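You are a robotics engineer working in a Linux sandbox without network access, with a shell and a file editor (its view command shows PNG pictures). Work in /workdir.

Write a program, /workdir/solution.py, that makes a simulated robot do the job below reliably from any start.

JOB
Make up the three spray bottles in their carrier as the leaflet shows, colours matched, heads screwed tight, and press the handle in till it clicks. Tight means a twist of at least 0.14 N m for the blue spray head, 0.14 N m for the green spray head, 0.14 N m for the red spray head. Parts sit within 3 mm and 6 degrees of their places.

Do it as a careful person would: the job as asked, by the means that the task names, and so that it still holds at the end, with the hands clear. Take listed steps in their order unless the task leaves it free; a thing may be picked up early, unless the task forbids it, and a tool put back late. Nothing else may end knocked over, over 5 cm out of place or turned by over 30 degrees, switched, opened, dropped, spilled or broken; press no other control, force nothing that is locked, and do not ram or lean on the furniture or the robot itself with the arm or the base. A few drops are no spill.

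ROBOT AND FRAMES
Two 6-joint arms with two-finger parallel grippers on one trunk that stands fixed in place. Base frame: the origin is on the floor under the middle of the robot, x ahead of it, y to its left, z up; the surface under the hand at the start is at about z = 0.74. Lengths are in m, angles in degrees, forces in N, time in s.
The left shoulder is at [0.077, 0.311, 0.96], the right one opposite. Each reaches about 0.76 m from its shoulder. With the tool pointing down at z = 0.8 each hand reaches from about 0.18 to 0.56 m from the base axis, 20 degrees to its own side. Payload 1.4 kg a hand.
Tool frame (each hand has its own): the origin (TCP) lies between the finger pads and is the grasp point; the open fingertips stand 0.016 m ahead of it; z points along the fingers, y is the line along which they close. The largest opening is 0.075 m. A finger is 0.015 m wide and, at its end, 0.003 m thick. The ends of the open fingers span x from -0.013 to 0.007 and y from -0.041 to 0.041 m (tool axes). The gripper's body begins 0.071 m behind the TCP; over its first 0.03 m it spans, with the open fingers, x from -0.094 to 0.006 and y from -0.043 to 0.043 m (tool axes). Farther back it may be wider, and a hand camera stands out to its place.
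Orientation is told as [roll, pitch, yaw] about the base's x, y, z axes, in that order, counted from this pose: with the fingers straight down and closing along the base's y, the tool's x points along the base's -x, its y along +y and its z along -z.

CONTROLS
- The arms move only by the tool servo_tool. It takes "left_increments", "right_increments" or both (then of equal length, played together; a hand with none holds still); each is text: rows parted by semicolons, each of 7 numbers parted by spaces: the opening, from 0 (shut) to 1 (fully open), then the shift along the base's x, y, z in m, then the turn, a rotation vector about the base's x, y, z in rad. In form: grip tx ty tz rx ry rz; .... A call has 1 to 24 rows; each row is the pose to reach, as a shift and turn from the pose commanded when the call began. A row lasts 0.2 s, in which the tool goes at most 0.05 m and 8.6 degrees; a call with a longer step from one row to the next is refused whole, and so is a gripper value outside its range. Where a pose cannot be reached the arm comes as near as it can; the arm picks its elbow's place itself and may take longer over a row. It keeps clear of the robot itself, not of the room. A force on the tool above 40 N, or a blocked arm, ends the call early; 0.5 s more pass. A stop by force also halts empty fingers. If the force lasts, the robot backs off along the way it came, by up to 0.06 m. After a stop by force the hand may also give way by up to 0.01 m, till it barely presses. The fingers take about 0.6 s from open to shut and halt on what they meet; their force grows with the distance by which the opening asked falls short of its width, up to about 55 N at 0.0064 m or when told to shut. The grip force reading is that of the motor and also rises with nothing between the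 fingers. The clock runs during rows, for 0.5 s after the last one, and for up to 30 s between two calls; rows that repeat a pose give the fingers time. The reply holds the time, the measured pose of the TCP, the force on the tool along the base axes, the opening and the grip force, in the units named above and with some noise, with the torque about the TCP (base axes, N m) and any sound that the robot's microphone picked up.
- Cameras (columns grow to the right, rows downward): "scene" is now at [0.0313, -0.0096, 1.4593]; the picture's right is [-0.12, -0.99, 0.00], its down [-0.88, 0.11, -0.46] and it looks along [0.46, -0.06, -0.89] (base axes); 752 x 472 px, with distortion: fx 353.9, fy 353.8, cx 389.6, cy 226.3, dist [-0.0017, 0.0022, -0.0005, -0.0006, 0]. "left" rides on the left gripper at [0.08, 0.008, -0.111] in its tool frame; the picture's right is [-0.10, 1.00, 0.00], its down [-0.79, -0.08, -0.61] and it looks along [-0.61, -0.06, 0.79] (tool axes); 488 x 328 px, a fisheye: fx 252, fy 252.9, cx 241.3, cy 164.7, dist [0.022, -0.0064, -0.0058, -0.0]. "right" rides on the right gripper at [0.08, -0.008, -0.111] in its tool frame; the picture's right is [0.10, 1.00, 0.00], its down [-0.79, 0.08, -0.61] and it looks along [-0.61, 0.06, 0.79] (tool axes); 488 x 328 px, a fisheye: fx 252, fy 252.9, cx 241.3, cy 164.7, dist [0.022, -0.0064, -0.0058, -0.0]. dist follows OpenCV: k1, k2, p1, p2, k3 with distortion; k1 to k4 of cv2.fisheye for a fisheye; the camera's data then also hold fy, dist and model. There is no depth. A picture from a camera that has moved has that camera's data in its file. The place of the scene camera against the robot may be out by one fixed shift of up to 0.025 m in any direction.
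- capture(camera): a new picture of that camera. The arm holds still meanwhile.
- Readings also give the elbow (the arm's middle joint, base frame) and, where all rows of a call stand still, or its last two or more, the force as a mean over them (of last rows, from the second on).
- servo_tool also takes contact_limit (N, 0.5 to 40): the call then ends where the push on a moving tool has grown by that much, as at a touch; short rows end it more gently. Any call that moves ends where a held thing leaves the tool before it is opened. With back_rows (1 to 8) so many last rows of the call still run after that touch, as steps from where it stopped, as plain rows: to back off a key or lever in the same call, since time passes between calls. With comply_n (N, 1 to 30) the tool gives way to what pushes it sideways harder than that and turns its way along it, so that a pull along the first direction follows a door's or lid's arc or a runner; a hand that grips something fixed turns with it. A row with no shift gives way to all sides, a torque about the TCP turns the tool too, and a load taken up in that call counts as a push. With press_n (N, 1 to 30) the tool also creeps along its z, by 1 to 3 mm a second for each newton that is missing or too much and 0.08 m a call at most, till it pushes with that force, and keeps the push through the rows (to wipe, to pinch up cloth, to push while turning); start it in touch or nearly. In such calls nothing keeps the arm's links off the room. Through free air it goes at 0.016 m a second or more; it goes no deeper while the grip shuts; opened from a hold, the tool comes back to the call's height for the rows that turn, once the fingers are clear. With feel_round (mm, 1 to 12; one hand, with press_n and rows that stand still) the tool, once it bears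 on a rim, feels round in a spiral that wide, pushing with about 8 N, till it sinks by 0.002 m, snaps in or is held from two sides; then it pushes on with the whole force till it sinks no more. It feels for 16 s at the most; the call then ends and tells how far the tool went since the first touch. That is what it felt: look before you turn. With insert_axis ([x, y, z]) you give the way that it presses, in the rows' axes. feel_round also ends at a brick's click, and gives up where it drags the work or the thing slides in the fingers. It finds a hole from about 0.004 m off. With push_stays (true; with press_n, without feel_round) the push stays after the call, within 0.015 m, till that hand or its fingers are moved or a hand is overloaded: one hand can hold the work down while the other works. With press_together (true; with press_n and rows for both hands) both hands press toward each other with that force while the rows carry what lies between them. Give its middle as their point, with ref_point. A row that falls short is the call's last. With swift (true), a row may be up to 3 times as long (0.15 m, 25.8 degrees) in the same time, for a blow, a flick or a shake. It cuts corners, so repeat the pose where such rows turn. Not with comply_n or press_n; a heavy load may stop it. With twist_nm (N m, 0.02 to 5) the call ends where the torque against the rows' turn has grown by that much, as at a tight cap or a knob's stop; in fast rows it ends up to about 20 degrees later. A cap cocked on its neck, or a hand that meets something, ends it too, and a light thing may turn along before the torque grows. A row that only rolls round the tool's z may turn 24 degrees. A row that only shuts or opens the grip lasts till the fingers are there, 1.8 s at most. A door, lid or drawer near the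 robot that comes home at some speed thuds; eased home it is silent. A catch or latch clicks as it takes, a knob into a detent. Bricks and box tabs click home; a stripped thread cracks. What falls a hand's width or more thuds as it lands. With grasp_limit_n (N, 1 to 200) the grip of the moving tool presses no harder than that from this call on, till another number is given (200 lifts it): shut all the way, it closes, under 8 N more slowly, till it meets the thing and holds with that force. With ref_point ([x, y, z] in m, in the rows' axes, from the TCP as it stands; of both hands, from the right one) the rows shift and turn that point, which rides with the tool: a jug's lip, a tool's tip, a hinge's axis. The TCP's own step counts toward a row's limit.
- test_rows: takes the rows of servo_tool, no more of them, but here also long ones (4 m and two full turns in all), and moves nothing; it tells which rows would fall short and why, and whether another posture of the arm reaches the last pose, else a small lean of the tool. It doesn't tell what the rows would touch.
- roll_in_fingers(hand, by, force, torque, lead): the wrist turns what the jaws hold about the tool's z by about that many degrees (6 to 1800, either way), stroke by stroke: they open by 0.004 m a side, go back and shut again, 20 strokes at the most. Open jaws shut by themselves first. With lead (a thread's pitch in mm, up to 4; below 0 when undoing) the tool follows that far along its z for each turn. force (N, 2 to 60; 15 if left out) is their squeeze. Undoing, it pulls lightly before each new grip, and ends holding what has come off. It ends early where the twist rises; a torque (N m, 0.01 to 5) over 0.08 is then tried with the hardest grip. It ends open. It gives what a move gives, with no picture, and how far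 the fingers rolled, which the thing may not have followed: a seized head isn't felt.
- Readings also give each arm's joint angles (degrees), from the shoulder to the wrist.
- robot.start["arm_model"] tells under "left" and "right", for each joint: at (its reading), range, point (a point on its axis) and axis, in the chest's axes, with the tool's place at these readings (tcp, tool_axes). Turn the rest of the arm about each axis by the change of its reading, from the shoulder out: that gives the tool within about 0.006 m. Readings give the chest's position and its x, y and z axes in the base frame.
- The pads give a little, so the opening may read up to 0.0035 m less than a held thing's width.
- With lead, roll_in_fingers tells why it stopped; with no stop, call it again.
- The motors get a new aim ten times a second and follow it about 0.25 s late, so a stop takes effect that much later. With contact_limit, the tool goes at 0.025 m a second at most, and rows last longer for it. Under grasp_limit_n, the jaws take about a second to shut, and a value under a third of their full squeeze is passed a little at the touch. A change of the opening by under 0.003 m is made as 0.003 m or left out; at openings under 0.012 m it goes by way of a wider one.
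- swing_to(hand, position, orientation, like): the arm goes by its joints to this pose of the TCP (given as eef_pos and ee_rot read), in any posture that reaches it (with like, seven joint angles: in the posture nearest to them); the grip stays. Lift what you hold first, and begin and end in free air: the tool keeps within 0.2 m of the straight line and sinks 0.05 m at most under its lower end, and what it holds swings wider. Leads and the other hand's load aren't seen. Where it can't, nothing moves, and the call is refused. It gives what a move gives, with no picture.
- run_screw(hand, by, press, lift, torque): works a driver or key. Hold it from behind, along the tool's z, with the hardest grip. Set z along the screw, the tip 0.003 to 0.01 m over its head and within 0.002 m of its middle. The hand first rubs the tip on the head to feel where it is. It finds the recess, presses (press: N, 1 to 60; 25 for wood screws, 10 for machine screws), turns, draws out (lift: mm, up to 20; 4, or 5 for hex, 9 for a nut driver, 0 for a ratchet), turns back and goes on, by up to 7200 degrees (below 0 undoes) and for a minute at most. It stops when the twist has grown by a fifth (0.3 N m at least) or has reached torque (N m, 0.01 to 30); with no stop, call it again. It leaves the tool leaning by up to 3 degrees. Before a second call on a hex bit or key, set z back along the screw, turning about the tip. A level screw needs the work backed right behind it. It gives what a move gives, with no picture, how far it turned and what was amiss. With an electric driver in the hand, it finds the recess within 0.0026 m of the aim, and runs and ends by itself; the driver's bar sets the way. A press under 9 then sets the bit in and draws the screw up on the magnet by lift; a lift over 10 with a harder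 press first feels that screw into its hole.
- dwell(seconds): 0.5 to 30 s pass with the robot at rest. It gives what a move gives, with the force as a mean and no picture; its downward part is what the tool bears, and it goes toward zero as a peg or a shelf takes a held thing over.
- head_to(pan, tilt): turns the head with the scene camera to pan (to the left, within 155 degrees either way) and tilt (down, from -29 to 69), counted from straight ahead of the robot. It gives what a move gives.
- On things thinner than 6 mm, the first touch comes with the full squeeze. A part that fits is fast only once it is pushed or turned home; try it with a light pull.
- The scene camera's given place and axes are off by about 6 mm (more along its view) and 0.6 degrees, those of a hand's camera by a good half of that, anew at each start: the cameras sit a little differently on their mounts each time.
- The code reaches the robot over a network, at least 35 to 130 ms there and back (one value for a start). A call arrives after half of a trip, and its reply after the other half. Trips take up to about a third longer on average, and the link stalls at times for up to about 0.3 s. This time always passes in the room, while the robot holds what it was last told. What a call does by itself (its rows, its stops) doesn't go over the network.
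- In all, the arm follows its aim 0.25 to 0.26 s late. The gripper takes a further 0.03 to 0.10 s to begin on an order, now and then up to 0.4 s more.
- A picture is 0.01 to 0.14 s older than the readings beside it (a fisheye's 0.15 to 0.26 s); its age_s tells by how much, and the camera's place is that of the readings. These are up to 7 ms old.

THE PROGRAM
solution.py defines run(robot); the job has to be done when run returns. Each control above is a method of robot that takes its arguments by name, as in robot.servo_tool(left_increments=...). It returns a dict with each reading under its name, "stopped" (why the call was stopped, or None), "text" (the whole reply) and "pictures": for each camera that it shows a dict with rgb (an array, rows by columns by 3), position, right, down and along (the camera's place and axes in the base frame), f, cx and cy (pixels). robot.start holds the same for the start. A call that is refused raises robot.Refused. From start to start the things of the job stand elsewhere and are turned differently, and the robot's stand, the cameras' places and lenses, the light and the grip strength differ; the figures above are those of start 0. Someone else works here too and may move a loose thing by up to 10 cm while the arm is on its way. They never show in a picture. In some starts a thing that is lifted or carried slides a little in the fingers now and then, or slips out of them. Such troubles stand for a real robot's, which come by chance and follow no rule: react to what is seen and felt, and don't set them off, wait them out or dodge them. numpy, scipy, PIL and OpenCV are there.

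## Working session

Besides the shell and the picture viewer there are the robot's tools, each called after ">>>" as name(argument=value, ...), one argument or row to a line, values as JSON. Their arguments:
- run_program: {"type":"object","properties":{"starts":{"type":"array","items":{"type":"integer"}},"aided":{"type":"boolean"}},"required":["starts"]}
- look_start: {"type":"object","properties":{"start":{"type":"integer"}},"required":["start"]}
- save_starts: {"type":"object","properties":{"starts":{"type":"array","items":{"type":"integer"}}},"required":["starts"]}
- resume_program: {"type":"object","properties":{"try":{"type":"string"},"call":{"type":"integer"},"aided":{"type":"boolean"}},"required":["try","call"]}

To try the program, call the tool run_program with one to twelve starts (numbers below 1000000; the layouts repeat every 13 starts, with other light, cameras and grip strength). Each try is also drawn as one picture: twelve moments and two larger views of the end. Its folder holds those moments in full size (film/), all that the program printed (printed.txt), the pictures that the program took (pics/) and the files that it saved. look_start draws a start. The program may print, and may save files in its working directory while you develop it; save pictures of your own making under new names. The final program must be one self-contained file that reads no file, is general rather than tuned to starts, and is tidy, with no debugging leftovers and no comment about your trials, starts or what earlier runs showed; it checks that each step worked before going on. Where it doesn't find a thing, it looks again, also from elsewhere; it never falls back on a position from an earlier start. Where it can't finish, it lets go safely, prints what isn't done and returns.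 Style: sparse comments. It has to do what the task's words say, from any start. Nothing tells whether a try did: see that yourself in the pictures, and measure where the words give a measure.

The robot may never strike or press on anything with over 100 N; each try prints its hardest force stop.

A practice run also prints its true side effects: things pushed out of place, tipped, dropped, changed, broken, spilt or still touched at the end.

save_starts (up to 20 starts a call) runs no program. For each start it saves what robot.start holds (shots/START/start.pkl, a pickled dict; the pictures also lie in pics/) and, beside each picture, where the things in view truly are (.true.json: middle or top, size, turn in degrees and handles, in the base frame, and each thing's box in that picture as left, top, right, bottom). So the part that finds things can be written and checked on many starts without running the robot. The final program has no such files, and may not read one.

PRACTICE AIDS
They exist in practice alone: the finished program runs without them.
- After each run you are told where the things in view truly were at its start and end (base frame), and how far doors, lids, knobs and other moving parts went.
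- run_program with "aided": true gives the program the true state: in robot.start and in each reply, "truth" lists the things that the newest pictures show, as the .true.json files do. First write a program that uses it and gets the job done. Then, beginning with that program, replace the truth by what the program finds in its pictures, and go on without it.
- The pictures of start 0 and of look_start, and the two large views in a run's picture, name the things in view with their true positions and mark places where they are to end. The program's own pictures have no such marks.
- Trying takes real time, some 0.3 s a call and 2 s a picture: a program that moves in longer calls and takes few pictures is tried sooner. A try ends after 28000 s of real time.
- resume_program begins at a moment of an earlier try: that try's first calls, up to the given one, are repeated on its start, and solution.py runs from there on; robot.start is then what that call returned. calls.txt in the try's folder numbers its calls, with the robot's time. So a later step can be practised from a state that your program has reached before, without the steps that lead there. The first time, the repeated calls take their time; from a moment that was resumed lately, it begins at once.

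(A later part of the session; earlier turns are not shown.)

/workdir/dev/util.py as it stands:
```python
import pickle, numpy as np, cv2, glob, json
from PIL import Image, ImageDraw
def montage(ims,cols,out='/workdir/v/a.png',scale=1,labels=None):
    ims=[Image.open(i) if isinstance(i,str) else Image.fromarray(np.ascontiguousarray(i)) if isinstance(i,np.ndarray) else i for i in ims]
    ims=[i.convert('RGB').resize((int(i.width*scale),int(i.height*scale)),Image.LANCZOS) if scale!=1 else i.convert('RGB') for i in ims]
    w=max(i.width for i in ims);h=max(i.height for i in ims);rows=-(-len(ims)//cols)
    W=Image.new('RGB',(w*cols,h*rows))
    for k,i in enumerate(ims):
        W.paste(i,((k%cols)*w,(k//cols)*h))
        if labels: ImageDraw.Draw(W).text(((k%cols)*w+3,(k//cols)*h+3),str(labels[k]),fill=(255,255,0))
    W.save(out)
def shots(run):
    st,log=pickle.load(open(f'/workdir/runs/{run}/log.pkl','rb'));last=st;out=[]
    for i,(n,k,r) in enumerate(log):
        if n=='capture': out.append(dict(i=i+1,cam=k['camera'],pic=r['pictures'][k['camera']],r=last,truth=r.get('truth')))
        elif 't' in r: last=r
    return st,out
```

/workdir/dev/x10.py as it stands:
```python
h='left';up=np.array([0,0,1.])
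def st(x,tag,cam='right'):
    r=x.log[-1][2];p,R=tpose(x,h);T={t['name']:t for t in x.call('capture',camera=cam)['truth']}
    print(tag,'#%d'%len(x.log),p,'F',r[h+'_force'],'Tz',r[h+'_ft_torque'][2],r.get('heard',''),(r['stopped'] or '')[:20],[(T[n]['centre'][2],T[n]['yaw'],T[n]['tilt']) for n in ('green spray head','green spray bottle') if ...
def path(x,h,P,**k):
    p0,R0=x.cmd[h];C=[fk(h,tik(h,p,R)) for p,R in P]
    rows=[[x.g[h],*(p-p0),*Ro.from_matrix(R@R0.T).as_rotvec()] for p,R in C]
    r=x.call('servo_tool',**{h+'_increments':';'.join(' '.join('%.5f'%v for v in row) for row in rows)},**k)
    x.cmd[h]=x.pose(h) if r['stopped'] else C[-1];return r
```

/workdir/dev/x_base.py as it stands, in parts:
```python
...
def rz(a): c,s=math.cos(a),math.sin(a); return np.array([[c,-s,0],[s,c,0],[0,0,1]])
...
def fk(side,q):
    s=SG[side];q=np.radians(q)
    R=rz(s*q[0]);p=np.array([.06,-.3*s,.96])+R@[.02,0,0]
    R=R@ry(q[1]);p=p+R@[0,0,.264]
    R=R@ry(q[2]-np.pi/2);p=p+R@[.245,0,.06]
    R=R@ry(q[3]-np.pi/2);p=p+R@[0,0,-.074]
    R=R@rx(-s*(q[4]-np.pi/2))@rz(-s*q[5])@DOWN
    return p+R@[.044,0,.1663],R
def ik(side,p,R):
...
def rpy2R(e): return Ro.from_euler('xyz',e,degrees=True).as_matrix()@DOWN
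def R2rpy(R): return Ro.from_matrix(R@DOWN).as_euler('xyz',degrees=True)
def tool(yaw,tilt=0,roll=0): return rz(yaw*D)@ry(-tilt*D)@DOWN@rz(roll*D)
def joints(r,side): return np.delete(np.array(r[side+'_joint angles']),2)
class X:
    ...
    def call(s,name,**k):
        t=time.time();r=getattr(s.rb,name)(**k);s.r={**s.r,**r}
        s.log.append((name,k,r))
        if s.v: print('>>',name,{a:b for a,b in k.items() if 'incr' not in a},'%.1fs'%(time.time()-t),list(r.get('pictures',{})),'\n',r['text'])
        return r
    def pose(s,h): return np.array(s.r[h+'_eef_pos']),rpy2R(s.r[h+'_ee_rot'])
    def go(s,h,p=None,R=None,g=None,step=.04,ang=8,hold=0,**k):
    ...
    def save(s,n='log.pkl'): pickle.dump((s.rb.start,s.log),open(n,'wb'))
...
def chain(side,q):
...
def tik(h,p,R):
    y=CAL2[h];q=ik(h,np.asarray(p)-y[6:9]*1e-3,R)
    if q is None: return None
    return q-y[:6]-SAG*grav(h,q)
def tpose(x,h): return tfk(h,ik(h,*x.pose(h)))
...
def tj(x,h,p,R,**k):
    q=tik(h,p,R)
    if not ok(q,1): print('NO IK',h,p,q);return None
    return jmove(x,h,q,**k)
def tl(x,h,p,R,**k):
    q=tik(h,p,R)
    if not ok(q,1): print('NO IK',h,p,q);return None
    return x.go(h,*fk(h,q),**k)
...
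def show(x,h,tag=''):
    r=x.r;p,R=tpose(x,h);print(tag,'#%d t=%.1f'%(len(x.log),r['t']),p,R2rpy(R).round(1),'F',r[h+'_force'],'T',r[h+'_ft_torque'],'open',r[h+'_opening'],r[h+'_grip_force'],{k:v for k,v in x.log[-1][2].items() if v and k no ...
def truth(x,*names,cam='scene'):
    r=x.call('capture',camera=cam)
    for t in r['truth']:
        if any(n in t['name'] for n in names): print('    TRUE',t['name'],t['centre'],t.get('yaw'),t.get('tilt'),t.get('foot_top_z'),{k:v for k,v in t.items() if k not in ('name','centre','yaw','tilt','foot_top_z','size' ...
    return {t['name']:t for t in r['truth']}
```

>>> resume_program(
  try="runs/013_start2",
  call=130,
  aided=true,
)

```text
start 2: the program ran to its end; ended at 257 s after 66 calls; force stops 0; side effects: none; picture: runs/018_start2/film.png
truly, at the start (base frame, m): bottle carrier middle [0.394, 0.008, 0.769], turned -88.0 degrees; blue spray bottle middle [0.336, 0.415, 0.815], turned 97.0 degrees; blue neck ring middle [0.333, 0.314, 0.754], turned -27.0 degrees; dip tube middle [0.527, 0.339, 0.823], turned -90.0 degrees; green spray bottle middle [0.613, 0.348, 0.815], turned 100.0 degrees; green neck ring middle [0.346, 0.241, 0.754], turned 35.0 degrees; dip tube middle [0.528, 0.279, 0.822], turned -90.0 degrees; red spray bottle middle [0.439, 0.161, 0.815], turned -44.0 degrees; red neck ring middle [0.466, 0.429, 0.752], turned -109.0 degrees; dip tube middle [0.528, 0.219, 0.822], turned -90.0 degrees; blue spray head middle [0.416, -0.274, 0.768], turned 86.0 degrees; green spray head middle [0.37, -0.152, 0.791], turned 0.0 degrees; red spray head middle [0.353, -0.373, 0.761], turned -45.0 degrees; carrying handle middle [0.526, -0.191, 0.864], turned -90.0 degrees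; drying rack middle [0.381, -0.227, 0.759], turned -90.0 degrees; brown carton right bottom flap middle [0.334, 0.72, 0.744], turned to -0.0 degrees (shut 90.0, open 0.0)
truly, at the end (base frame, m): bottle carrier middle [0.399, 0.011, 0.769], turned -94.0 degrees; blue spray bottle middle [0.336, 0.415, 0.815], turned 97.0 degrees; blue neck ring middle [0.333, 0.314, 0.754], turned -27.0 degrees; dip tube middle [0.527, 0.339, 0.822], turned -90.0 degrees; green spray bottle middle [0.374, 0.064, 0.82], turned 159.0 degrees; green neck ring middle [0.373, 0.063, 0.864], turned 175.0 degrees; dip tube middle [0.528, 0.279, 0.822], turned -90.0 degrees; red spray bottle middle [0.439, 0.161, 0.815], turned -44.0 degrees; red neck ring middle [0.466, 0.429, 0.751], turned -108.0 degrees; blue spray head middle [0.416, -0.274, 0.768], turned 86.0 degrees; green spray head middle [0.364, 0.069, 0.905], turned -31.0 degrees; red spray head middle [0.353, -0.373, 0.761], turned -45.0 degrees; carrying handle middle [0.523, -0.185, 0.865], turned -96.0 degrees; tube stand middle [0.528, 0.279, 0.771], turned -90.0 degrees; beige work board middle [0.53, 0.029, 0.744], turned -90.0 degrees; spray bottle leaflet middle [0.693, 0.06, 0.882], turned -90.0 degrees
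truly, parts that move: brown carton right bottom flap turns from 90 (shut) to 0 (open) degrees: -0 at the start, -0 to -0 on the way, -0 at the end
45.2 [0.3059 0.1385 0.9885] [ -1.  -50.5   3. ] F [1.4, 1.8, 0.6] T [0.0, 0.0, -0.01] open 0.0 27.3 {} 
    TRUE carrying handle [0.523, -0.185, 0.865] -96.0 4 [0.751, 0.978] {}
down #49 t=246.8 [0.306  0.1383 0.9821] [ -0.8 -50.5   2.8] F [-0.2, 1.2, 0.2] T [-0.04, -0.02, 0.01] open 0.0 28.1 {} 
    TRUE carrying handle [0.523, -0.185, 0.865] -96.0 4 [0.751, 0.978] {}
down #51 t=248.4 [0.3059 0.1397 0.9751] [ -0.6 -50.6   2.6] F [-0.7, 0.6, -0.5] T [-0.05, 0.02, -0.04] open 0.0 28.1 {} 
    TRUE carrying handle [0.523, -0.185, 0.865] -96.0 4 [0.751, 0.978] {}
down #53 t=250.0 [0.3061 0.1383 0.9658] [ -0.8 -50.5   2.7] F [0.1, 1.3, 0.5] T [-0.03, -0.01, -0.02] open 0.0 27.8 {} 
    TRUE carrying handle [0.523, -0.185, 0.865] -96.0 4 [0.751, 0.978] {}
down #55 t=251.6 [0.3059 0.1387 0.9584] [ -0.5 -50.5   2.5] F [-0.1, 1.4, 0.1] T [-0.02, -0.02, 0.0] open 0.0 27.5 {} 
    TRUE carrying handle [0.523, -0.185, 0.865] -96.0 4 [0.751, 0.978] {}
down #57 t=253.2 [0.3062 0.1386 0.954 ] [ -0.6 -50.5   2.6] F [0.3, -1.3, -0.3] T [-0.04, -0.01, -0.03] open 0.0 27.4 {} 
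    TRUE carrying handle [0.523, -0.185, 0.865] -96.0 4 [0.751, 0.978] {}
down #59 t=254.0 [0.3062 0.1387 0.954 ] [ -0.6 -50.5   2.6] F [0.2, -1.0, -0.4] T [-0.04, 0.0, -0.01] open 0.0 28.1 {'right hand out of reach, approached as far as the arm can': 'row 1 (row 1: the arm would meet the other arm; short by 0.003 m and 0.0 degrees)'} 
    TRUE carrying handle [0.523, -0.185, 0.865] -96.0 4 [0.751, 0.978] {}
down #61 t=255.0 [0.3062 0.1387 0.954 ] [ -0.6 -50.5   2.6] F [-0.7, -0.9, 0.4] T [-0.03, -0.02, -0.03] open 0.0 27.8 {'right hand out of reach, approached as far as the arm can': 'row 2 (row 2: the arm would meet the other arm; short by 0.005 m and 0.0 degrees)'} 
    TRUE carrying handle [0.523, -0.185, 0.865] -96.0 4 [0.751, 0.978] {}
down #63 t=256.0 [0.3065 0.1385 0.9526] [ -0.4 -50.5   2.3] F [0.5, 1.0, 0.5] T [-0.04, 0.0, 0.02] open 0.0 27.5 {'right hand out of reach, approached as far as the arm can': 'row 2 (row 2: the arm would meet the other arm; short by 0.004 m and 0.0 degrees)'} 
    TRUE carrying handle [0.523, -0.185, 0.865] -96.0 4 [0.751, 0.978] {}
down #65 t=257.0 [0.3065 0.1385 0.9525] [ -0.5 -50.5   2.3] F [-0.5, 1.0, 0.1] T [0.0, -0.03, -0.04] open 0.0 28.0 {'right hand out of reach, approached as far as the arm can': 'row 2 (row 2: the arm would meet the other arm; short by 0.006 m and 0.0 degrees)'} 
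    TRUE carrying handle [0.523, -0.185, 0.865] -96.0 4 [0.751, 0.978] {}
```

```bash
cd /workdir; head -16 runs/018_start2/printed.txt | cut -c1-230; python -c "
import sys;sys.path.insert(0,'dev')
from util import *
st,S=shots('018_start2')
montage([s['pic']['rgb'][::-1,::-1] if s['cam']!='scene' else s['pic']['rgb'][60:388,130:618] for s in [S[1],S[7],S[-1]]],3,'v/a.png')"
```

```text
free #3 [0.3621 0.059  0.9255] F [-1.4, 0.9, -0.8] Tz 0.02   [(0.905, 1.0, 0), (0.82, 176.0, 0)] [0.394, 0.008] -88.0
grip #8 [0.3621 0.0559 0.9216] F [0.3, 0.9, 0.6] Tz 0.0   [(0.906, 1.0, 1), (0.821, 177.0, 0)] [0.394, 0.008] -88.0
[ -5.5 -51.5   7.7] [0.08, -0.07, -0.08] #10 [0.3751 0.0562 0.914 ] F [-11.2, 3.3, 21.8] Tz -0.08   [(0.908, 3.0, 5), (0.822, 178.0, 5)] [0.394, 0.008] -88.0
[ -5.9 -51.8  -0.8] [0.09, -0.16, 0.07] #12 [0.376  0.0551 0.9131] F [-12.1, 5.0, 20.8] Tz 0.07   [(0.908, -6.0, 6), (0.822, 177.0, 5)] [0.394, 0.008] -88.0
[ -5.6 -52.  -10.8] [-0.04, -0.14, 0.11] #14 [0.3769 0.0535 0.9129] F [-12.8, 7.1, 20.0] Tz 0.11   [(0.908, -16.0, 6), (0.822, 174.0, 6)] [0.394, 0.009] -89.0
[ -6.3 -52.4 -19.6] [0.01, 0.14, 0.33] #16 [0.3796 0.0522 0.9121] F [-12.0, 8.9, 23.0] Tz 0.33   [(0.908, -21.0, 7), (0.823, 169.0, 6)] [0.395, 0.01] -90.0
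[ -7.9 -52.6 -25.5] [-0.06, 0.24, 1.02] #18 [0.382  0.0512 0.9119] F [-10.9, 8.1, 21.4] Tz 1.02   [(0.908, -26.0, 7), (0.823, 165.0, 7)] [0.395, 0.01] -90.0
[ -4.8 -52.8 -37.9] [0.23, 0.26, 0.94] #20 [0.385  0.0519 0.9118] F [-9.1, 8.5, 23.2] Tz 0.94   [(0.908, -35.0, 6), (0.822, 155.0, 6)] [0.399, 0.011] -94.0
eased #22 [0.3843 0.0512 0.9126] F [-9.0, 8.0, 19.3] Tz 0.8   [(0.908, -36.0, 6), (0.822, 154.0, 6)] [0.399, 0.011] -94.0
open #24 [0.3661 0.0554 0.8942] F [-0.2, 0.8, 1.2] Tz 0.0   [(0.906, -35.0, 2), (0.821, 155.0, 2)] [0.399, 0.011] -94.0
up #26 [0.345  0.0632 0.9288] F [0.3, -0.3, -1.9] Tz 0.05   [(0.907, -31.0, 5), (0.823, 159.0, 5)] [0.399, 0.011] -94.0
gripped #30 t=231.5 [ 0.5343 -0.1851  0.9742] [  2.4 -53.   -1.4] F [1.6, 1.1, 3.9] T [0.05, 0.02, -0.02] open 0.0 27.9 {} 
lifted #32 t=233.3 [ 0.5274 -0.1888  1.0143] [  0.6 -50.3  -0.2] F [0.3, -0.4, -0.2] T [0.02, -0.04, 0.01] open 0.0 27.7 {} 
    TRUE carrying handle [0.523, -0.185, 0.865] -96.0 4 [0.751, 0.978] {}
    TRUE carrying handle [0.523, -0.185, 0.865] -96.0 4 [0.751, 0.978] {}
NO IK right [0.1876 0.3168 1.012 ] None
```

View /workdir/v/a.png

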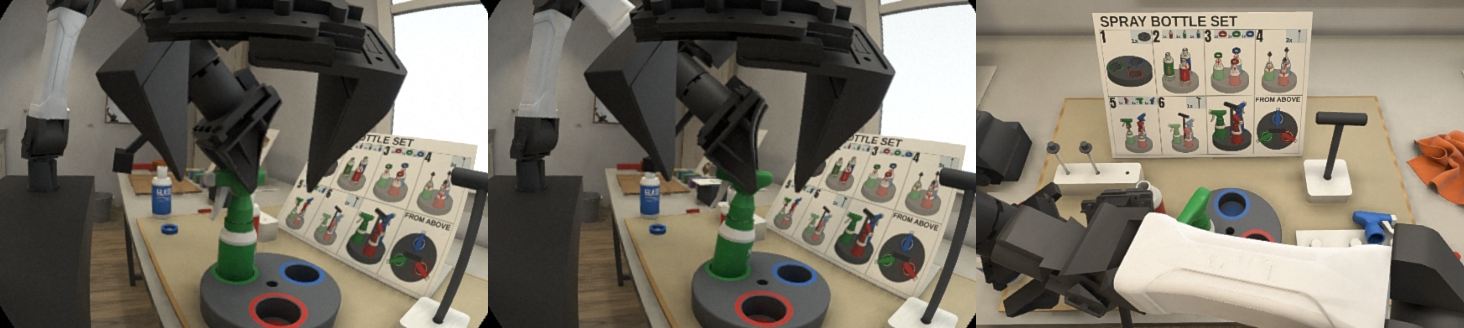

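```bash
cd /workdir; cat > dev/x15.py <<'E'
def run(robot):
    x=X(robot);x.call('dwell',seconds=.5);x.g[h]=0
    for k in range(5):
        p0,R0=x.cmd[h];x.cmd[h]=(np.r_[p0[:2],x.pose(h)[0][2]],R0)
        r=x.go(h,None,rz(8*D)@R0,ang=3,hold=3,press_n=25,insert_axis=[0,0,-1],push_stays=True,grasp_limit_n=200);st(x,'undo %.1f'%(R2rpy(x.pose(h)[1])[2]))
    x.cmd[h]=x.pose(h);x.go(h,x.cmd[h][0]+up*.002,hold=2);x.go(h,g=.6,hold=3)
    p,R=tpose(x,h);tl(x,h,p+up*.07,R);tj(x,h,np.array([.27,.3,.99]),tool(-15,25),g=1)
    g='right';b=np.array([.526,-.191,.975]);R=tool(0,50)
    tj(x,g,b+[-.03,0,.06],R,g=.6);tl(x,g,b+[-.04,0,-.05]+[-.02,0,0],tool(0,80),hold=3);tl(x,g,b+[0,0,-.05],tool(0,80),hold=3);x.go(g,g=0,hold=4,grasp_limit_n=200);show(x,g,'gripped');x.call('capture',camera=g)
    R=tool(0,80);tl(x,g,b-up*.01,R,step=.01);show(x,g,'lifted');c=np.array([.394,.008,.789]);tl(x,g,b+up*.04,R)
    R=tool(45,80);p=c+up*(.221-.05+.012);tj(x,g,p+[.05,-.07,.04],R);tl(x,g,p+up*.03,R)
    for i in range(4):
        tl(x,g,p,R,hold=3);t=truth(x,'carrying')['carrying handle'];e=c-t['centre'];e[2]=0
        if np.linalg.norm(e)<.0009: break
        p=p+e*.8
    x.call('capture',camera=g);x.save()
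    for k in range(12):
        r=x.go(g,x.cmd[g][0]-up*.008,step=.004,hold=2);show(x,g,'down');truth(x,'carrying')
        if r['stopped'] or r[g+'_force'][2]>12: break
    x.save()
E
cat dev/x_base.py dev/x10.py dev/x15.py > solution.py
```

```text
(no output)
```

>>> resume_program(
  try="runs/016_start2",
  call=167,
  aided=true,
)

```text
start 2: the program ran to its end; ended at 280 s after 53 calls; force stops 0; side effects: spray handle is still touched; spray tube2 does not stay where it was left; spray bottle green does not stay where it was left; spray handle does not stay where it was left; spray head green does not stay where it was left; spray ring green does not stay where it was left; picture: runs/019_start2/film.png
truly, at the start (base frame, m): bottle carrier middle [0.394, 0.008, 0.769], turned -88.0 degrees; blue spray bottle middle [0.336, 0.415, 0.815], turned 97.0 degrees; blue neck ring middle [0.333, 0.314, 0.754], turned -27.0 degrees; dip tube middle [0.527, 0.339, 0.823], turned -90.0 degrees; green spray bottle middle [0.613, 0.348, 0.815], turned 100.0 degrees; green neck ring middle [0.346, 0.241, 0.754], turned 35.0 degrees; dip tube middle [0.528, 0.279, 0.822], turned -90.0 degrees; red spray bottle middle [0.439, 0.161, 0.815], turned -44.0 degrees; red neck ring middle [0.466, 0.429, 0.752], turned -109.0 degrees; dip tube middle [0.528, 0.219, 0.822], turned -90.0 degrees; blue spray head middle [0.416, -0.274, 0.768], turned 86.0 degrees; green spray head middle [0.37, -0.152, 0.791], turned 0.0 degrees; red spray head middle [0.353, -0.373, 0.761], turned -45.0 degrees; carrying handle middle [0.526, -0.191, 0.864], turned -90.0 degrees; drying rack middle [0.381, -0.227, 0.759], turned -90.0 degrees; brown carton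 right bottom flap middle [0.334, 0.72, 0.744], turned to -0.0 degrees (shut 90.0, open 0.0)
truly, at the end (base frame, m): bottle carrier middle [0.402, 0.006, 0.773], turned -84.0 degrees; blue spray bottle middle [0.336, 0.415, 0.815], turned 97.0 degrees; blue neck ring middle [0.333, 0.314, 0.754], turned -27.0 degrees; dip tube middle [0.527, 0.339, 0.822], turned -90.0 degrees; green spray bottle middle [0.369, 0.056, 0.824], turned 120.0 degrees; green neck ring middle [0.371, 0.058, 0.868], turned 134.0 degrees; dip tube middle [0.528, 0.279, 0.822], turned -90.0 degrees; red spray bottle middle [0.439, 0.161, 0.815], turned -44.0 degrees; blue spray head middle [0.415, -0.271, 0.768], turned 81.0 degrees; green spray head middle [0.364, 0.067, 0.909], turned -47.0 degrees; carrying handle middle [0.407, 0.015, 0.883], turned -42.0 degrees; beige work board middle [0.529, 0.029, 0.744], turned -90.0 degrees; handle stand middle [0.522, -0.192, 0.764], turned -88.0 degrees; spray bottle leaflet middle [0.693, 0.06, 0.881], turned -90.0 degrees; drying rack middle [0.381, -0.227, 0.759], turned -90.0 degrees; tube stand middle [0.528, 0.279, 0.771], turned -90.0 degrees
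truly, parts that move: brown carton right bottom flap turns from 90 (shut) to 0 (open) degrees: -0 at the start, -0 to -0 on the way, -0 at the end
.5 {} 
    TRUE carrying handle [0.393, 0.009, 0.902] -44.0 5 [0.791, 1.014] {}
    TRUE carrying handle [0.394, 0.008, 0.902] -44.0 5 [0.791, 1.014] {}
down #30 t=261.8 [0.3962 0.0077 0.9669] [ -1.4 -80.3  46.4] F [0.2, 0.2, 1.1] T [-0.04, 0.09, -0.01] open 0.0135 56.5 {} 
    TRUE carrying handle [0.397, 0.009, 0.899] -44.0 4 [0.788, 1.011] {}
down #32 t=263.4 [0.3973 0.0096 0.9654] [ -2.  -81.9  47.1] F [0.1, 0.3, 3.4] T [-0.05, 0.11, -0.02] open 0.0135 55.9 {} 
    TRUE carrying handle [0.399, 0.011, 0.899] -44.0 4 [0.787, 1.01] {}
down #34 t=265.0 [0.3964 0.0097 0.9561] [  1.6 -81.6  43.7] F [0.5, 0.9, 0.3] T [0.14, -0.12, 0.02] open 0.0135 56.4 {} 
    TRUE carrying handle [0.398, 0.013, 0.889] -44.0 3 [0.778, 1.0] {}
down #36 t=266.6 [0.3951 0.0091 0.9461] [  1.9 -81.1  43.4] F [-3.0, -2.4, 4.5] T [-0.02, 0.05, 0.01] open 0.0135 56.2 {} 
    TRUE carrying handle [0.397, 0.012, 0.879] -44.0 3 [0.768, 0.99] {}
down #38 t=268.2 [0.3973 0.0098 0.9459] [  1.3 -82.9  44. ] F [-1.6, -1.4, 3.7] T [0.14, -0.15, 0.01] open 0.0135 55.9 {} 
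    TRUE carrying handle [0.398, 0.013, 0.88] -44.0 3 [0.769, 0.991] {}
down #40 t=269.8 [0.3984 0.0125 0.9456] [  0.1 -84.6  45.4] F [-4.1, -4.3, 5.8] T [0.05, -0.04, 0.0] open 0.0135 55.9 {} 
    TRUE carrying handle [0.4, 0.013, 0.881] -44.0 4 [0.77, 0.992] {}
down #42 t=271.4 [0.4    0.0141 0.9452] [ -2.  -86.4  47.5] F [-3.7, -3.7, 7.4] T [0.1, -0.03, 0.06] open 0.0135 56.0 {} 
    TRUE carrying handle [0.401, 0.014, 0.882] -43.0 4 [0.77, 0.993] {}
down #44 t=273.0 [0.4019 0.0145 0.9447] [ -8.4 -88.1  53.7] F [-4.1, -4.0, 8.1] T [0.12, -0.1, 0.04] open 0.0135 56.1 {} 
    TRUE carrying handle [0.402, 0.015, 0.882] -43.0 5 [0.771, 0.994] {}
down #46 t=274.6 [0.4027 0.0154 0.9432] [-57.9 -89.5 103.3] F [-4.9, -4.7, 8.7] T [0.11, -0.07, 0.0] open 0.0135 55.9 {} 
    TRUE carrying handle [0.403, 0.015, 0.882] -43.0 5 [0.771, 0.994] {}
down #48 t=276.2 [0.404  0.0161 0.942 ] [-154.1  -88.8 -160.6] F [-3.8, -4.8, 10.6] T [0.15, -0.16, -0.01] open 0.0135 56.4 {} 
    TRUE carrying handle [0.405, 0.015, 0.883] -43.0 5 [0.771, 0.994] {}
down #50 t=277.8 [0.4047 0.0159 0.9411] [-166.   -87.2 -148.8] F [-4.7, -3.7, 11.4] T [0.16, -0.17, 0.0] open 0.0135 56.3 {} 
    TRUE carrying handle [0.405, 0.015, 0.882] -42.0 5 [0.771, 0.994] {}
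down #52 t=279.4 [0.4066 0.0169 0.9401] [-169.1  -85.5 -145.9] F [-4.4, -4.9, 12.5] T [0.19, -0.17, 0.03] open 0.0135 55.8 {} 
    TRUE carrying handle [0.407, 0.015, 0.883] -42.0 6 [0.771, 0.995] {}
```

```bash
cd /workdir; cat runs/019_start2/printed.txt | cut -c1-200 | head -24
```

```text
undo -86.2 #3 [0.3607 0.0639 0.9165] F [1.4, -1.5, 25.1] Tz -0.09   [(0.905, -83.0, 1), (0.82, 105.0, 1)] [0.394, 0.008] -88.0
undo -78.1 #5 [0.3608 0.0644 0.9165] F [1.5, -1.5, 25.3] Tz -0.14   [(0.905, -76.0, 0), (0.82, 109.0, 0)] [0.394, 0.008] -88.0
undo -69.8 #7 [0.3604 0.0634 0.9172] F [1.7, -0.4, 23.7] Tz -0.1   [(0.905, -67.0, 0), (0.82, 112.0, 0)] [0.394, 0.008] -88.0
undo -61.9 #9 [0.359  0.0635 0.9167] F [2.1, -1.1, 25.1] Tz -0.13   [(0.905, -60.0, 1), (0.82, 114.0, 1)] [0.394, 0.008] -88.0
undo -53.7 #11 [0.3585 0.0634 0.9168] F [2.2, -1.1, 25.8] Tz -0.07   [(0.905, -51.0, 1), (0.82, 115.0, 1)] [0.394, 0.008] -88.0
gripped #19 t=251.7 [ 0.528  -0.1917  0.9289] [  1.1 -80.4  -1.2] F [-0.1, -0.1, -0.1] T [-0.04, 0.06, 0.0] open 0.0138 56.3 {} 
lifted #21 t=253.1 [ 0.5258 -0.1912  0.9641] [ -0.4 -79.6   0.4] F [0.5, 0.1, -2.0] T [0.03, 0.0, 0.0] open 0.0138 56.5 {} 
    TRUE carrying handle [0.393, 0.009, 0.902] -44.0 5 [0.791, 1.014] {}
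    TRUE carrying handle [0.394, 0.008, 0.902] -44.0 5 [0.791, 1.014] {}
down #30 t=261.8 [0.3962 0.0077 0.9669] [ -1.4 -80.3  46.4] F [0.2, 0.2, 1.1] T [-0.04, 0.09, -0.01] open 0.0135 56.5 {} 
    TRUE carrying handle [0.397, 0.009, 0.899] -44.0 4 [0.788, 1.011] {}
down #32 t=263.4 [0.3973 0.0096 0.9654] [ -2.  -81.9  47.1] F [0.1, 0.3, 3.4] T [-0.05, 0.11, -0.02] open 0.0135 55.9 {} 
    TRUE carrying handle [0.399, 0.011, 0.899] -44.0 4 [0.787, 1.01] {}
down #34 t=265.0 [0.3964 0.0097 0.9561] [  1.6 -81.6  43.7] F [0.5, 0.9, 0.3] T [0.14, -0.12, 0.02] open 0.0135 56.4 {} 
    TRUE carrying handle [0.398, 0.013, 0.889] -44.0 3 [0.778, 1.0] {}
down #36 t=266.6 [0.3951 0.0091 0.9461] [  1.9 -81.1  43.4] F [-3.0, -2.4, 4.5] T [-0.02, 0.05, 0.01] open 0.0135 56.2 {} 
    TRUE carrying handle [0.397, 0.012, 0.879] -44.0 3 [0.768, 0.99] {}
down #38 t=268.2 [0.3973 0.0098 0.9459] [  1.3 -82.9  44. ] F [-1.6, -1.4, 3.7] T [0.14, -0.15, 0.01] open 0.0135 55.9 {} 
    TRUE carrying handle [0.398, 0.013, 0.88] -44.0 3 [0.769, 0.991] {}
down #40 t=269.8 [0.3984 0.0125 0.9456] [  0.1 -84.6  45.4] F [-4.1, -4.3, 5.8] T [0.05, -0.04, 0.0] open 0.0135 55.9 {} 
    TRUE carrying handle [0.4, 0.013, 0.881] -44.0 4 [0.77, 0.992] {}
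down #42 t=271.4 [0.4    0.0141 0.9452] [ -2.  -86.4  47.5] F [-3.7, -3.7, 7.4] T [0.1, -0.03, 0.06] open 0.0135 56.0 {} 
    TRUE carrying handle [0.401, 0.014, 0.882] -43.0 4 [0.77, 0.993] {}
down #44 t=273.0 [0.4019 0.0145 0.9447] [ -8.4 -88.1  53.7] F [-4.1, -4.0, 8.1] T [0.12, -0.1, 0.04] open 0.0135 56.1 {} 
```

```bash
cd /workdir
cat > dev/kid.py <<'E'
import sys;sys.path.insert(0,'/workdir/dev')
from x_base import *
st,log=pickle.load(open('/workdir/runs/019_start2/log.pkl','rb'));h='right'
p,R=np.array(log[0][2][h+'_eef_pos']),rpy2R(log[0][2][h+'_ee_rot']);A=[];B=[]
for n,k,r in log:
    if n=='servo_tool' and h+'_increments' in k:
        row=np.array(k[h+'_increments'].split(';')[-1].split(),float);p=p+row[1:4];R=Ro.from_rotvec(row[4:]).as_matrix()@R
        q=ik(h,np.array(r[h+'_eef_pos']),rpy2R(r[h+'_ee_rot']));a,P,t,_=chain(h,q);F=np.array(r.get(h+'_mean force',r[h+'_force']))
        tau=np.array([a[j]@(np.cross(t-P[j],F)+r[h+'_ft_torque']) for j in range(6)]);d=(q-ik(h,p,R))*D
        print((d/D).round(2),tau.round(2),(q-joints(r,h)).round(2));A.append(d);B.append(tau)
A=np.array(A)[-13:];B=np.array(B)[-13:]
print([np.polyfit(A[:,j],B[:,j],1).round(2) for j in range(6)])
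E
python dev/kid.py
```

```text
[ 0.11 -0.51  0.42  0.01 -0.2  -0.31] [-0.23  0.27  0.52  0.33  0.1  -0.03] [ 0.01  0.01  0.05 -0.07  0.01 -0.03]
[-0.09 -0.14 -0.28  0.68 -0.52  0.05] [-0.03 -0.08 -0.06 -0.03 -0.01 -0.  ] [ 0.04  0.05  0.03 -0.18  0.02  0.01]
[-0.24 -0.31 -0.18 -0.   -0.25  0.06] [-0.12 -0.1   0.12  0.01  0.07  0.01] [-0.04 -0.03  0.05 -0.13  0.03  0.02]
[-0.19 -0.31 -0.41  0.34 -0.09  0.05] [-0.16 -0.02  0.2   0.08  0.08 -0.06] [ 0.02 -0.03  0.02  0.01 -0.02  0.  ]
[-0.03 -0.04 -0.14  0.59 -0.05  0.05] [-0.01  0.91  0.68  0.38 -0.04  0.04] [-0.03  0.02 -0.07  0.06  0.02  0.  ]
[-0.11  0.03 -0.14  0.49 -0.23  0.01] [-0.27  1.    0.9   0.44  0.05 -0.02] [-0.01  0.02 -0.07  0.05 -0.05 -0.03]
[ 0.17  0.26 -0.48  0.41  0.53  0.02] [-0.02  0.29  0.02  0.02  0.04  0.01] [ 0.03  0.05  0.03 -0.09  0.08  0.04]
[ 0.   -0.23 -0.28  1.17 -0.33 -0.28] [-0.13  0.02  0.26  0.14  0.05  0.01] [-0.    0.03  0.03 -0.03 -0.   -0.03]
[ 0.05 -0.05 -0.21  0.92 -0.18 -0.27] [ 0.17  0.06  0.07  0.03 -0.07  0.02] [-0.06  0.02  0.03 -0.03  0.05 -0.02]
[ 0.07 -0.15 -0.22  1.02  0.03 -0.23] [ 0.13  0.07  0.13  0.08 -0.04  0.02] [ 0.05 -0.06 -0.    0.08  0.05 -0.02]
[-0.05 -0.15 -0.41  0.29 -0.01 -0.22] [ 0.09 -0.48 -0.41 -0.19 -0.03  0.04] [ 0.03 -0.02  0.02 -0.02  0.   -0.01]
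[-0.01 -0.19 -0.35 -1.4  -0.12 -0.14] [ 0.02 -1.48 -1.13 -0.64 -0.01  0.04] [-0.02  0.08 -0.06 -0.08  0.   -0.03]
[-0.07 -0.25 -0.32 -1.03 -0.41  0.31] [ 0.26 -0.49 -0.69 -0.41 -0.1   0.03] [ 0.01  0.02 -0.05  0.09  0.01  0.02]
[ 0.   -0.43 -0.18 -0.48 -0.33  0.34] [-0.07 -1.69 -0.36 -0.52 -0.02  0.02] [-0.01  0.03  0.03  0.03 -0.01  0.05]
[-0.13 -0.57 -0.09 -2.29 -0.4   0.34] [ 0.22 -2.16 -0.93 -0.97 -0.12  0.02] [ 0.05  0.04  0.07 -0.09  0.12  0.05]
[-0.   -0.68 -0.27 -3.7  -0.51  0.32] [-0.17 -2.9  -1.28 -1.26  0.02 -0.01] [-0.02  0.04 -0.02  0.09  0.01  0.03]
[ 0.01 -0.75 -0.36 -5.33 -0.54  0.34] [ 0.03 -3.28 -1.37 -1.47 -0.1   0.04] [-0.01  0.07  0.02 -0.05 -0.02  0.05]
[-0.08 -0.86 -0.34 -7.01 -0.46  0.35] [-0.2  -4.08 -1.89 -1.96 -0.   -0.01] [ 0.    0.01 -0.01 -0.03  0.06  0.06]
[-0.06 -0.9  -0.29 -8.61 -0.47  0.3 ] [-0.01 -4.52 -1.98 -2.2  -0.05  0.03] [ 0.03 -0.03  0.02  0.08 -0.05  0.01]
[-0.08 -1.17 -0.4  -9.59 -0.43  0.35] [-0.33 -5.01 -2.39 -2.55  0.08 -0.04] [-0.   -0.04  0.01  0.04 -0.01  0.06]
[ -0.16  -1.34  -0.22 -11.23  -0.44   0.34] [-0.17 -5.55 -2.59 -2.89  0.01 -0.03] [ 0.03 -0.1   0.03  0.05 -0.02  0.05]
[ -0.15  -1.16  -0.47 -12.94  -0.27   0.28] [-0.16 -6.14 -2.93 -3.26 -0.   -0.01] [ 0.03  0.02  0.05 -0.06  0.15 -0.01]
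[array([32.33,  0.  ]), array([277.15,   0.29]), array([214.49,  -0.24]), array([13.26, -0.3 ]), array([ 0.39, -0.03]), array([-3.73,  0.02])]
```

```bash
cd /workdir; cat > dev/x16.py <<'E'
K=np.array([280,280,280,14,14,14.])
def jt(h,q,F,T=(0,0,0)):
    a,P,t,_=chain(h,q);return np.array([a[j]@(np.cross(t-P[j],F)+T) for j in range(6)])
def qrows(x,h,Q,**k):
    p0,R0=x.cmd[h];C=[fk(h,q) for q in Q]
    rows=[[x.g[h],*(p-p0),*Ro.from_matrix(R@R0.T).as_rotvec()] for p,R in C]
    r=x.call('servo_tool',**{h+'_increments':';'.join(' '.join('%.5f'%v for v in row) for row in rows)},**k)
    x.cmd[h]=x.pose(h) if r['stopped'] else C[-1];return r
def run(robot):
    x=X(robot);g='right';x.call('dwell',seconds=.5)
    x.go(g,g=.6,hold=4);p,R=tpose(x,g);tl(x,g,p-R[:,2]*.06,R);t=truth(x,'carrying','carrier')['carrying handle'];x.call('capture',camera=g)
    R=tool(45,40);c=np.array([.394,.008,.991]);tj(x,g,c+[-.05,-.05,.07],R,g=.12)
    top=np.array(t['centre'])*2-[.394,.008,0];top[2]=t['foot_top_z'][1]-.003;print(top)
    corner=R@[.007,0,.016];tl(x,g,top-corner+up*.02,R,hold=2);show(x,g,'over');x.call('capture',camera=g)
    q0=tik(g,top-corner,R);qrows(x,g,[q0]*3);show(x,g,'on');qc=q0
    for F in (3,6,10,14,18,22,26,30,34,38):
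        p,_=tpose(x,g);z=(p+corner)[2];tgt=np.r_[top[:2]+(c-top)[:2]*min(1,F/10),z]
        qd=tik(g,tgt-corner,R);qn=qd-jt(g,qd,[0,0,F])/K/D
        r=qrows(x,g,[qc+(qn-qc)*min(1,i/4) for i in range(1,8)]);qc=qn;show(x,g,'F=%d'%F);truth(x,'carrying')
        q=ik(g,*x.pose(g));print('   ',(q-qc).round(2),jt(g,q,np.array(r[g+'_force']),r[g+'_ft_torque']).round(2))
        if r['stopped'] or r.get('heard'): break
    x.save()
E
cat dev/x_base.py dev/x10.py dev/x16.py > solution.py; sed -n 200,204p runs/019_start2/calls.txt
```

```text
200 263.4 s capture
201 265.0 s servo_tool
202 265.0 s capture
203 266.6 s servo_tool
204 266.6 s capture
```

>>> resume_program(
  try="runs/019_start2",
  call=203,
  aided=true,
)

```text
start 2: the program ran to its end; ended at 286 s after 21 calls; force stops 1, the hardest at 41 N; side effects: spray handle is still touched; picture: runs/020_start2/film.png
truly, at the start (base frame, m): bottle carrier middle [0.394, 0.008, 0.769], turned -88.0 degrees; blue spray bottle middle [0.336, 0.415, 0.815], turned 97.0 degrees; blue neck ring middle [0.333, 0.314, 0.754], turned -27.0 degrees; dip tube middle [0.527, 0.339, 0.823], turned -90.0 degrees; green spray bottle middle [0.613, 0.348, 0.815], turned 100.0 degrees; green neck ring middle [0.346, 0.241, 0.754], turned 35.0 degrees; dip tube middle [0.528, 0.279, 0.822], turned -90.0 degrees; red spray bottle middle [0.439, 0.161, 0.815], turned -44.0 degrees; red neck ring middle [0.466, 0.429, 0.752], turned -109.0 degrees; dip tube middle [0.528, 0.219, 0.822], turned -90.0 degrees; blue spray head middle [0.416, -0.274, 0.768], turned 86.0 degrees; green spray head middle [0.37, -0.152, 0.791], turned 0.0 degrees; red spray head middle [0.353, -0.373, 0.761], turned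 -45.0 degrees; carrying handle middle [0.526, -0.191, 0.864], turned -90.0 degrees; drying rack middle [0.381, -0.227, 0.759], turned -90.0 degrees; brown carton right bottom flap middle [0.334, 0.72, 0.744], turned to -0.0 degrees (shut 90.0, open 0.0)
truly, at the end (base frame, m): bottle carrier middle [0.394, 0.008, 0.77], turned -88.0 degrees; blue spray bottle middle [0.336, 0.415, 0.815], turned 97.0 degrees; blue neck ring middle [0.333, 0.314, 0.754], turned -27.0 degrees; dip tube middle [0.527, 0.339, 0.822], turned -90.0 degrees; green spray bottle middle [0.364, 0.059, 0.822], turned 116.0 degrees; green neck ring middle [0.365, 0.06, 0.866], turned 129.0 degrees; dip tube middle [0.528, 0.279, 0.822], turned -90.0 degrees; red spray bottle middle [0.439, 0.161, 0.815], turned -44.0 degrees; blue spray head middle [0.416, -0.274, 0.768], turned 86.0 degrees; green spray head middle [0.358, 0.068, 0.907], turned -51.0 degrees; red spray head middle [0.353, -0.373, 0.761], turned -45.0 degrees; carrying handle middle [0.397, 0.012, 0.872], turned -45.0 degrees; beige work board middle [0.529, 0.029, 0.744], turned -90.0 degrees; handle stand middle [0.522, -0.192, 0.764], turned -88.0 degrees; tube stand middle [0.528, 0.279, 0.771], turned -90.0 degrees; drying rack middle [0.381, -0.227, 0.759], turned -90.0 degrees
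truly, parts that move: brown carton right bottom flap turns from 90 (shut) to 0 (open) degrees: -0 at the start, -0 to -0 on the way, -0 at the end
    TRUE bottle carrier [0.394, 0.008, 0.769] -88.0 0 [0.749, 0.789] {}
    TRUE carrying handle [0.394, 0.008, 0.871] -44.0 0 [0.76, 0.981] {}
[0.394 0.008 0.978]
over #7 t=273.9 [0.3894 0.0003 1.0085] [ -0.4 -38.6  45.6] F [-1.2, -1.2, -0.6] T [0.01, 0.04, 0.02] open 0.0093 0.1 {} 
on #9 t=275.1 [0.3911 0.002  0.9918] [ -0.5 -39.6  45.5] F [0.1, 0.3, 3.4] T [-0.03, -0.01, 0.01] open 0.0093 0.0 {} 
F=3 #10 t=277.1 [0.3907 0.0029 0.9898] [ -0.4 -39.5  45.6] F [-1.8, -2.1, 7.0] T [0.04, 0.06, 0.01] open 0.0093 0.1 {} 
    TRUE carrying handle [0.396, 0.011, 0.871] -45.0 2 [0.76, 0.982] {}
    [-0.15 -0.05 -0.27 -1.07 -0.13 -0.63] [-0.16 -3.07 -1.93 -0.2  -0.01  0.02]
F=6 #12 t=279.1 [0.3909 0.0022 0.9885] [ -0.3 -39.8  45.5] F [-4.0, -3.9, 15.6] T [0.08, 0.07, 0.0] open 0.0093 0.0 {} 
    TRUE carrying handle [0.396, 0.011, 0.871] -45.0 2 [0.76, 0.982] {}
    [-0.23 -0.62 -0.15 -2.86 -0.16 -0.61] [-0.11 -6.86 -4.48 -0.62 -0.06  0.06]
F=10 #14 t=281.1 [0.3905 0.0023 0.9867] [ -0.4 -39.5  45.4] F [-4.1, -4.3, 19.9] T [0.09, -0.01, -0.03] open 0.0093 0.1 {} 
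    TRUE carrying handle [0.396, 0.011, 0.871] -45.0 2 [0.76, 0.982] {}
    [-0.15 -0.78 -0.7  -4.43 -0.04 -0.51] [-0.25 -8.77 -6.02 -1.09  0.03  0.03]
F=14 #16 t=283.1 [0.3893 0.0015 0.981 ] [ -0.3 -38.7  45.5] F [-4.9, -4.6, 21.9] T [0.09, -0.04, -0.02] open 0.0093 0.0 {} 
    TRUE carrying handle [0.396, 0.011, 0.871] -45.0 2 [0.76, 0.982] {}
    [-0.14 -0.77 -0.97 -5.95 -0.09 -0.57] [-0.1  -9.6  -6.48 -1.09 -0.02  0.03]
F=18 #18 t=285.2 [0.388  0.0005 0.9772] [ -0.3 -38.5  45.6] F [-7.2, -8.7, 33.6] T [0.21, -0.05, 0.02] open 0.0093 0.0 {} 
    TRUE carrying handle [0.396, 0.011, 0.871] -46.0 2 [0.76, 0.982] {}
    [-0.13 -1.35 -1.5  -7.21 -0.15 -0.68] [ -0.74 -14.69  -9.71  -1.5    0.13  -0.02]
F=22 #20 t=286.2 [0.3931 0.0058 0.9899] [ -0.3 -41.6  45.5] F [-6.6, -6.1, 14.1] T [0.08, 0.01, 0.03] open 0.0093 0.0 {'stops so far': '1, the hardest at 41 N'} stopped in row 3 (right hand): the force on the tool passed its limit 
    TRUE carrying handle [0.397, 0.012, 0.872] -45.0 3 [0.761, 0.983] {}
    [ -0.12  -2.78  -2.72 -10.23  -0.31  -0.54] [-0.04 -6.43 -3.29  0.11 -0.07  0.03]
```

```bash
cd /workdir; cat runs/020_start2/printed.txt | cut -c1-200 | head -14
```

```text
    TRUE bottle carrier [0.394, 0.008, 0.769] -88.0 0 [0.749, 0.789] {}
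    TRUE carrying handle [0.394, 0.008, 0.871] -44.0 0 [0.76, 0.981] {}
[0.394 0.008 0.978]
over #7 t=273.9 [0.3894 0.0003 1.0085] [ -0.4 -38.6  45.6] F [-1.2, -1.2, -0.6] T [0.01, 0.04, 0.02] open 0.0093 0.1 {} 
on #9 t=275.1 [0.3911 0.002  0.9918] [ -0.5 -39.6  45.5] F [0.1, 0.3, 3.4] T [-0.03, -0.01, 0.01] open 0.0093 0.0 {} 
F=3 #10 t=277.1 [0.3907 0.0029 0.9898] [ -0.4 -39.5  45.6] F [-1.8, -2.1, 7.0] T [0.04, 0.06, 0.01] open 0.0093 0.1 {} 
    TRUE carrying handle [0.396, 0.011, 0.871] -45.0 2 [0.76, 0.982] {}
    [-0.15 -0.05 -0.27 -1.07 -0.13 -0.63] [-0.16 -3.07 -1.93 -0.2  -0.01  0.02]
F=6 #12 t=279.1 [0.3909 0.0022 0.9885] [ -0.3 -39.8  45.5] F [-4.0, -3.9, 15.6] T [0.08, 0.07, 0.0] open 0.0093 0.0 {} 
    TRUE carrying handle [0.396, 0.011, 0.871] -45.0 2 [0.76, 0.982] {}
    [-0.23 -0.62 -0.15 -2.86 -0.16 -0.61] [-0.11 -6.86 -4.48 -0.62 -0.06  0.06]
F=10 #14 t=281.1 [0.3905 0.0023 0.9867] [ -0.4 -39.5  45.4] F [-4.1, -4.3, 19.9] T [0.09, -0.01, -0.03] open 0.0093 0.1 {} 
    TRUE carrying handle [0.396, 0.011, 0.871] -45.0 2 [0.76, 0.982] {}
    [-0.15 -0.78 -0.7  -4.43 -0.04 -0.51] [-0.25 -8.77 -6.02 -1.09  0.03  0.03]
```

```bash
cd /workdir; python - <<'E'
import pickle,numpy as np
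for run in ('019_start2','020_start2','018_start2'):
    st,log=pickle.load(open(f'runs/{run}/log.pkl','rb'));print(run,[(i,r['heard']) for i,(n,k,r) in enumerate(log) if r.get('heard')])
for s in (1,2,3,15):
    st,log=pickle.load(open(f'runs/004_start{s}/log.pkl','rb'))
    for h in ('left','right'):
        F=np.array([r[h+'_force']+r[h+'_ft_torque'] for n,k,r in log if n=='servo_tool' and h+'_increments' in k]);print(s,h,F.std(0).round(2),abs(F).max(0))
E
cat > dev/x17.py <<'E'
K=np.array([280,280,280,14,14,14.])
def jt(h,q,F,T=(0,0,0)):
    a,P,t,_=chain(h,q);return np.array([a[j]@(np.cross(t-P[j],F)+T) for j in range(6)])
def qrows(x,h,Q,**k):
    p0,R0=x.cmd[h];C=[fk(h,q) for q in Q]
    rows=[[x.g[h],*(p-p0),*Ro.from_matrix(R@R0.T).as_rotvec()] for p,R in C]
    r=x.call('servo_tool',**{h+'_increments':';'.join(' '.join('%.5f'%v for v in row) for row in rows)},**k)
    x.cmd[h]=x.pose(h) if r['stopped'] else C[-1];return r
def press(x,g,p0,R,Fs):
    qc=ik(g,*x.cmd[g])
    for F in Fs:
        z=tpose(x,g)[0][2];qd=tik(g,np.r_[p0[:2],z],R);qn=qd-jt(g,qd,[0,0,F])/K/D
        r=qrows(x,g,[qc+(qn-qc)*min(1,i/3) for i in range(1,6)]);qc=qn;show(x,g,'F=%d'%F);truth(x,'carrying',cam='right')
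        q=ik(g,*x.pose(g));print('   ',(q-qc).round(2),jt(g,q,np.array(r[g+'_force']),r[g+'_ft_torque']).round(2))
        if r['stopped'] or r.get('heard'): return True
def run(robot):
    x=X(robot);g='right';x.call('dwell',seconds=.5)
    tj(x,g,np.array([.3,-.13,.98]),tool(55,55),g=1);g='left'
    R=tool(-44,20);c=np.array([.394,.008,.970]);tj(x,g,c+[-.03,.03,.06],R,g=.6);tl(x,g,c+up*.03,R);tl(x,g,c,R,hold=2);x.go(g,g=0,hold=4,grasp_limit_n=200);show(x,g,'grip');truth(x,'carrying',cam='right')
    p0,R=tpose(x,g)
    if not press(x,g,p0,R,(5,10,15,20,25,30,34)):
        press(x,g,p0,R,(15,2));R=rz(-44*D)@R;tl(x,g,p0,R,ang=5)
        press(x,g,p0,R,(5,10,15,20,25,30,34))
    x.save()
E
cat dev/x_base.py dev/x10.py dev/x17.py > solution.py
```

```text
019_start2 []
020_start2 []
018_start2 []
1 left [0.93 0.86 0.61 0.02 0.02 0.02] [2.2  1.8  1.3  0.06 0.06 0.04]
1 right [0.97 0.81 0.71 0.02 0.03 0.02] [2.6  1.7  1.9  0.06 0.07 0.07]
2 left [0.86 0.73 0.68 0.02 0.03 0.02] [2.   1.8  1.8  0.07 0.07 0.04]
2 right [0.93 0.87 0.63 0.03 0.02 0.02] [1.9  2.8  1.3  0.07 0.05 0.04]
3 left [1.   0.94 0.74 0.02 0.02 0.02] [2.9  2.6  1.9  0.06 0.06 0.05]
3 right [1.04 0.87 0.7  0.03 0.03 0.02] [2.2  2.4  1.7  0.06 0.05 0.05]
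15 left [0.85 0.91 0.67 0.02 0.03 0.02] [2.1  2.1  2.1  0.05 0.06 0.04]
15 right [0.84 0.8  0.59 0.02 0.02 0.02] [2.   1.9  1.5  0.07 0.05 0.07]
```

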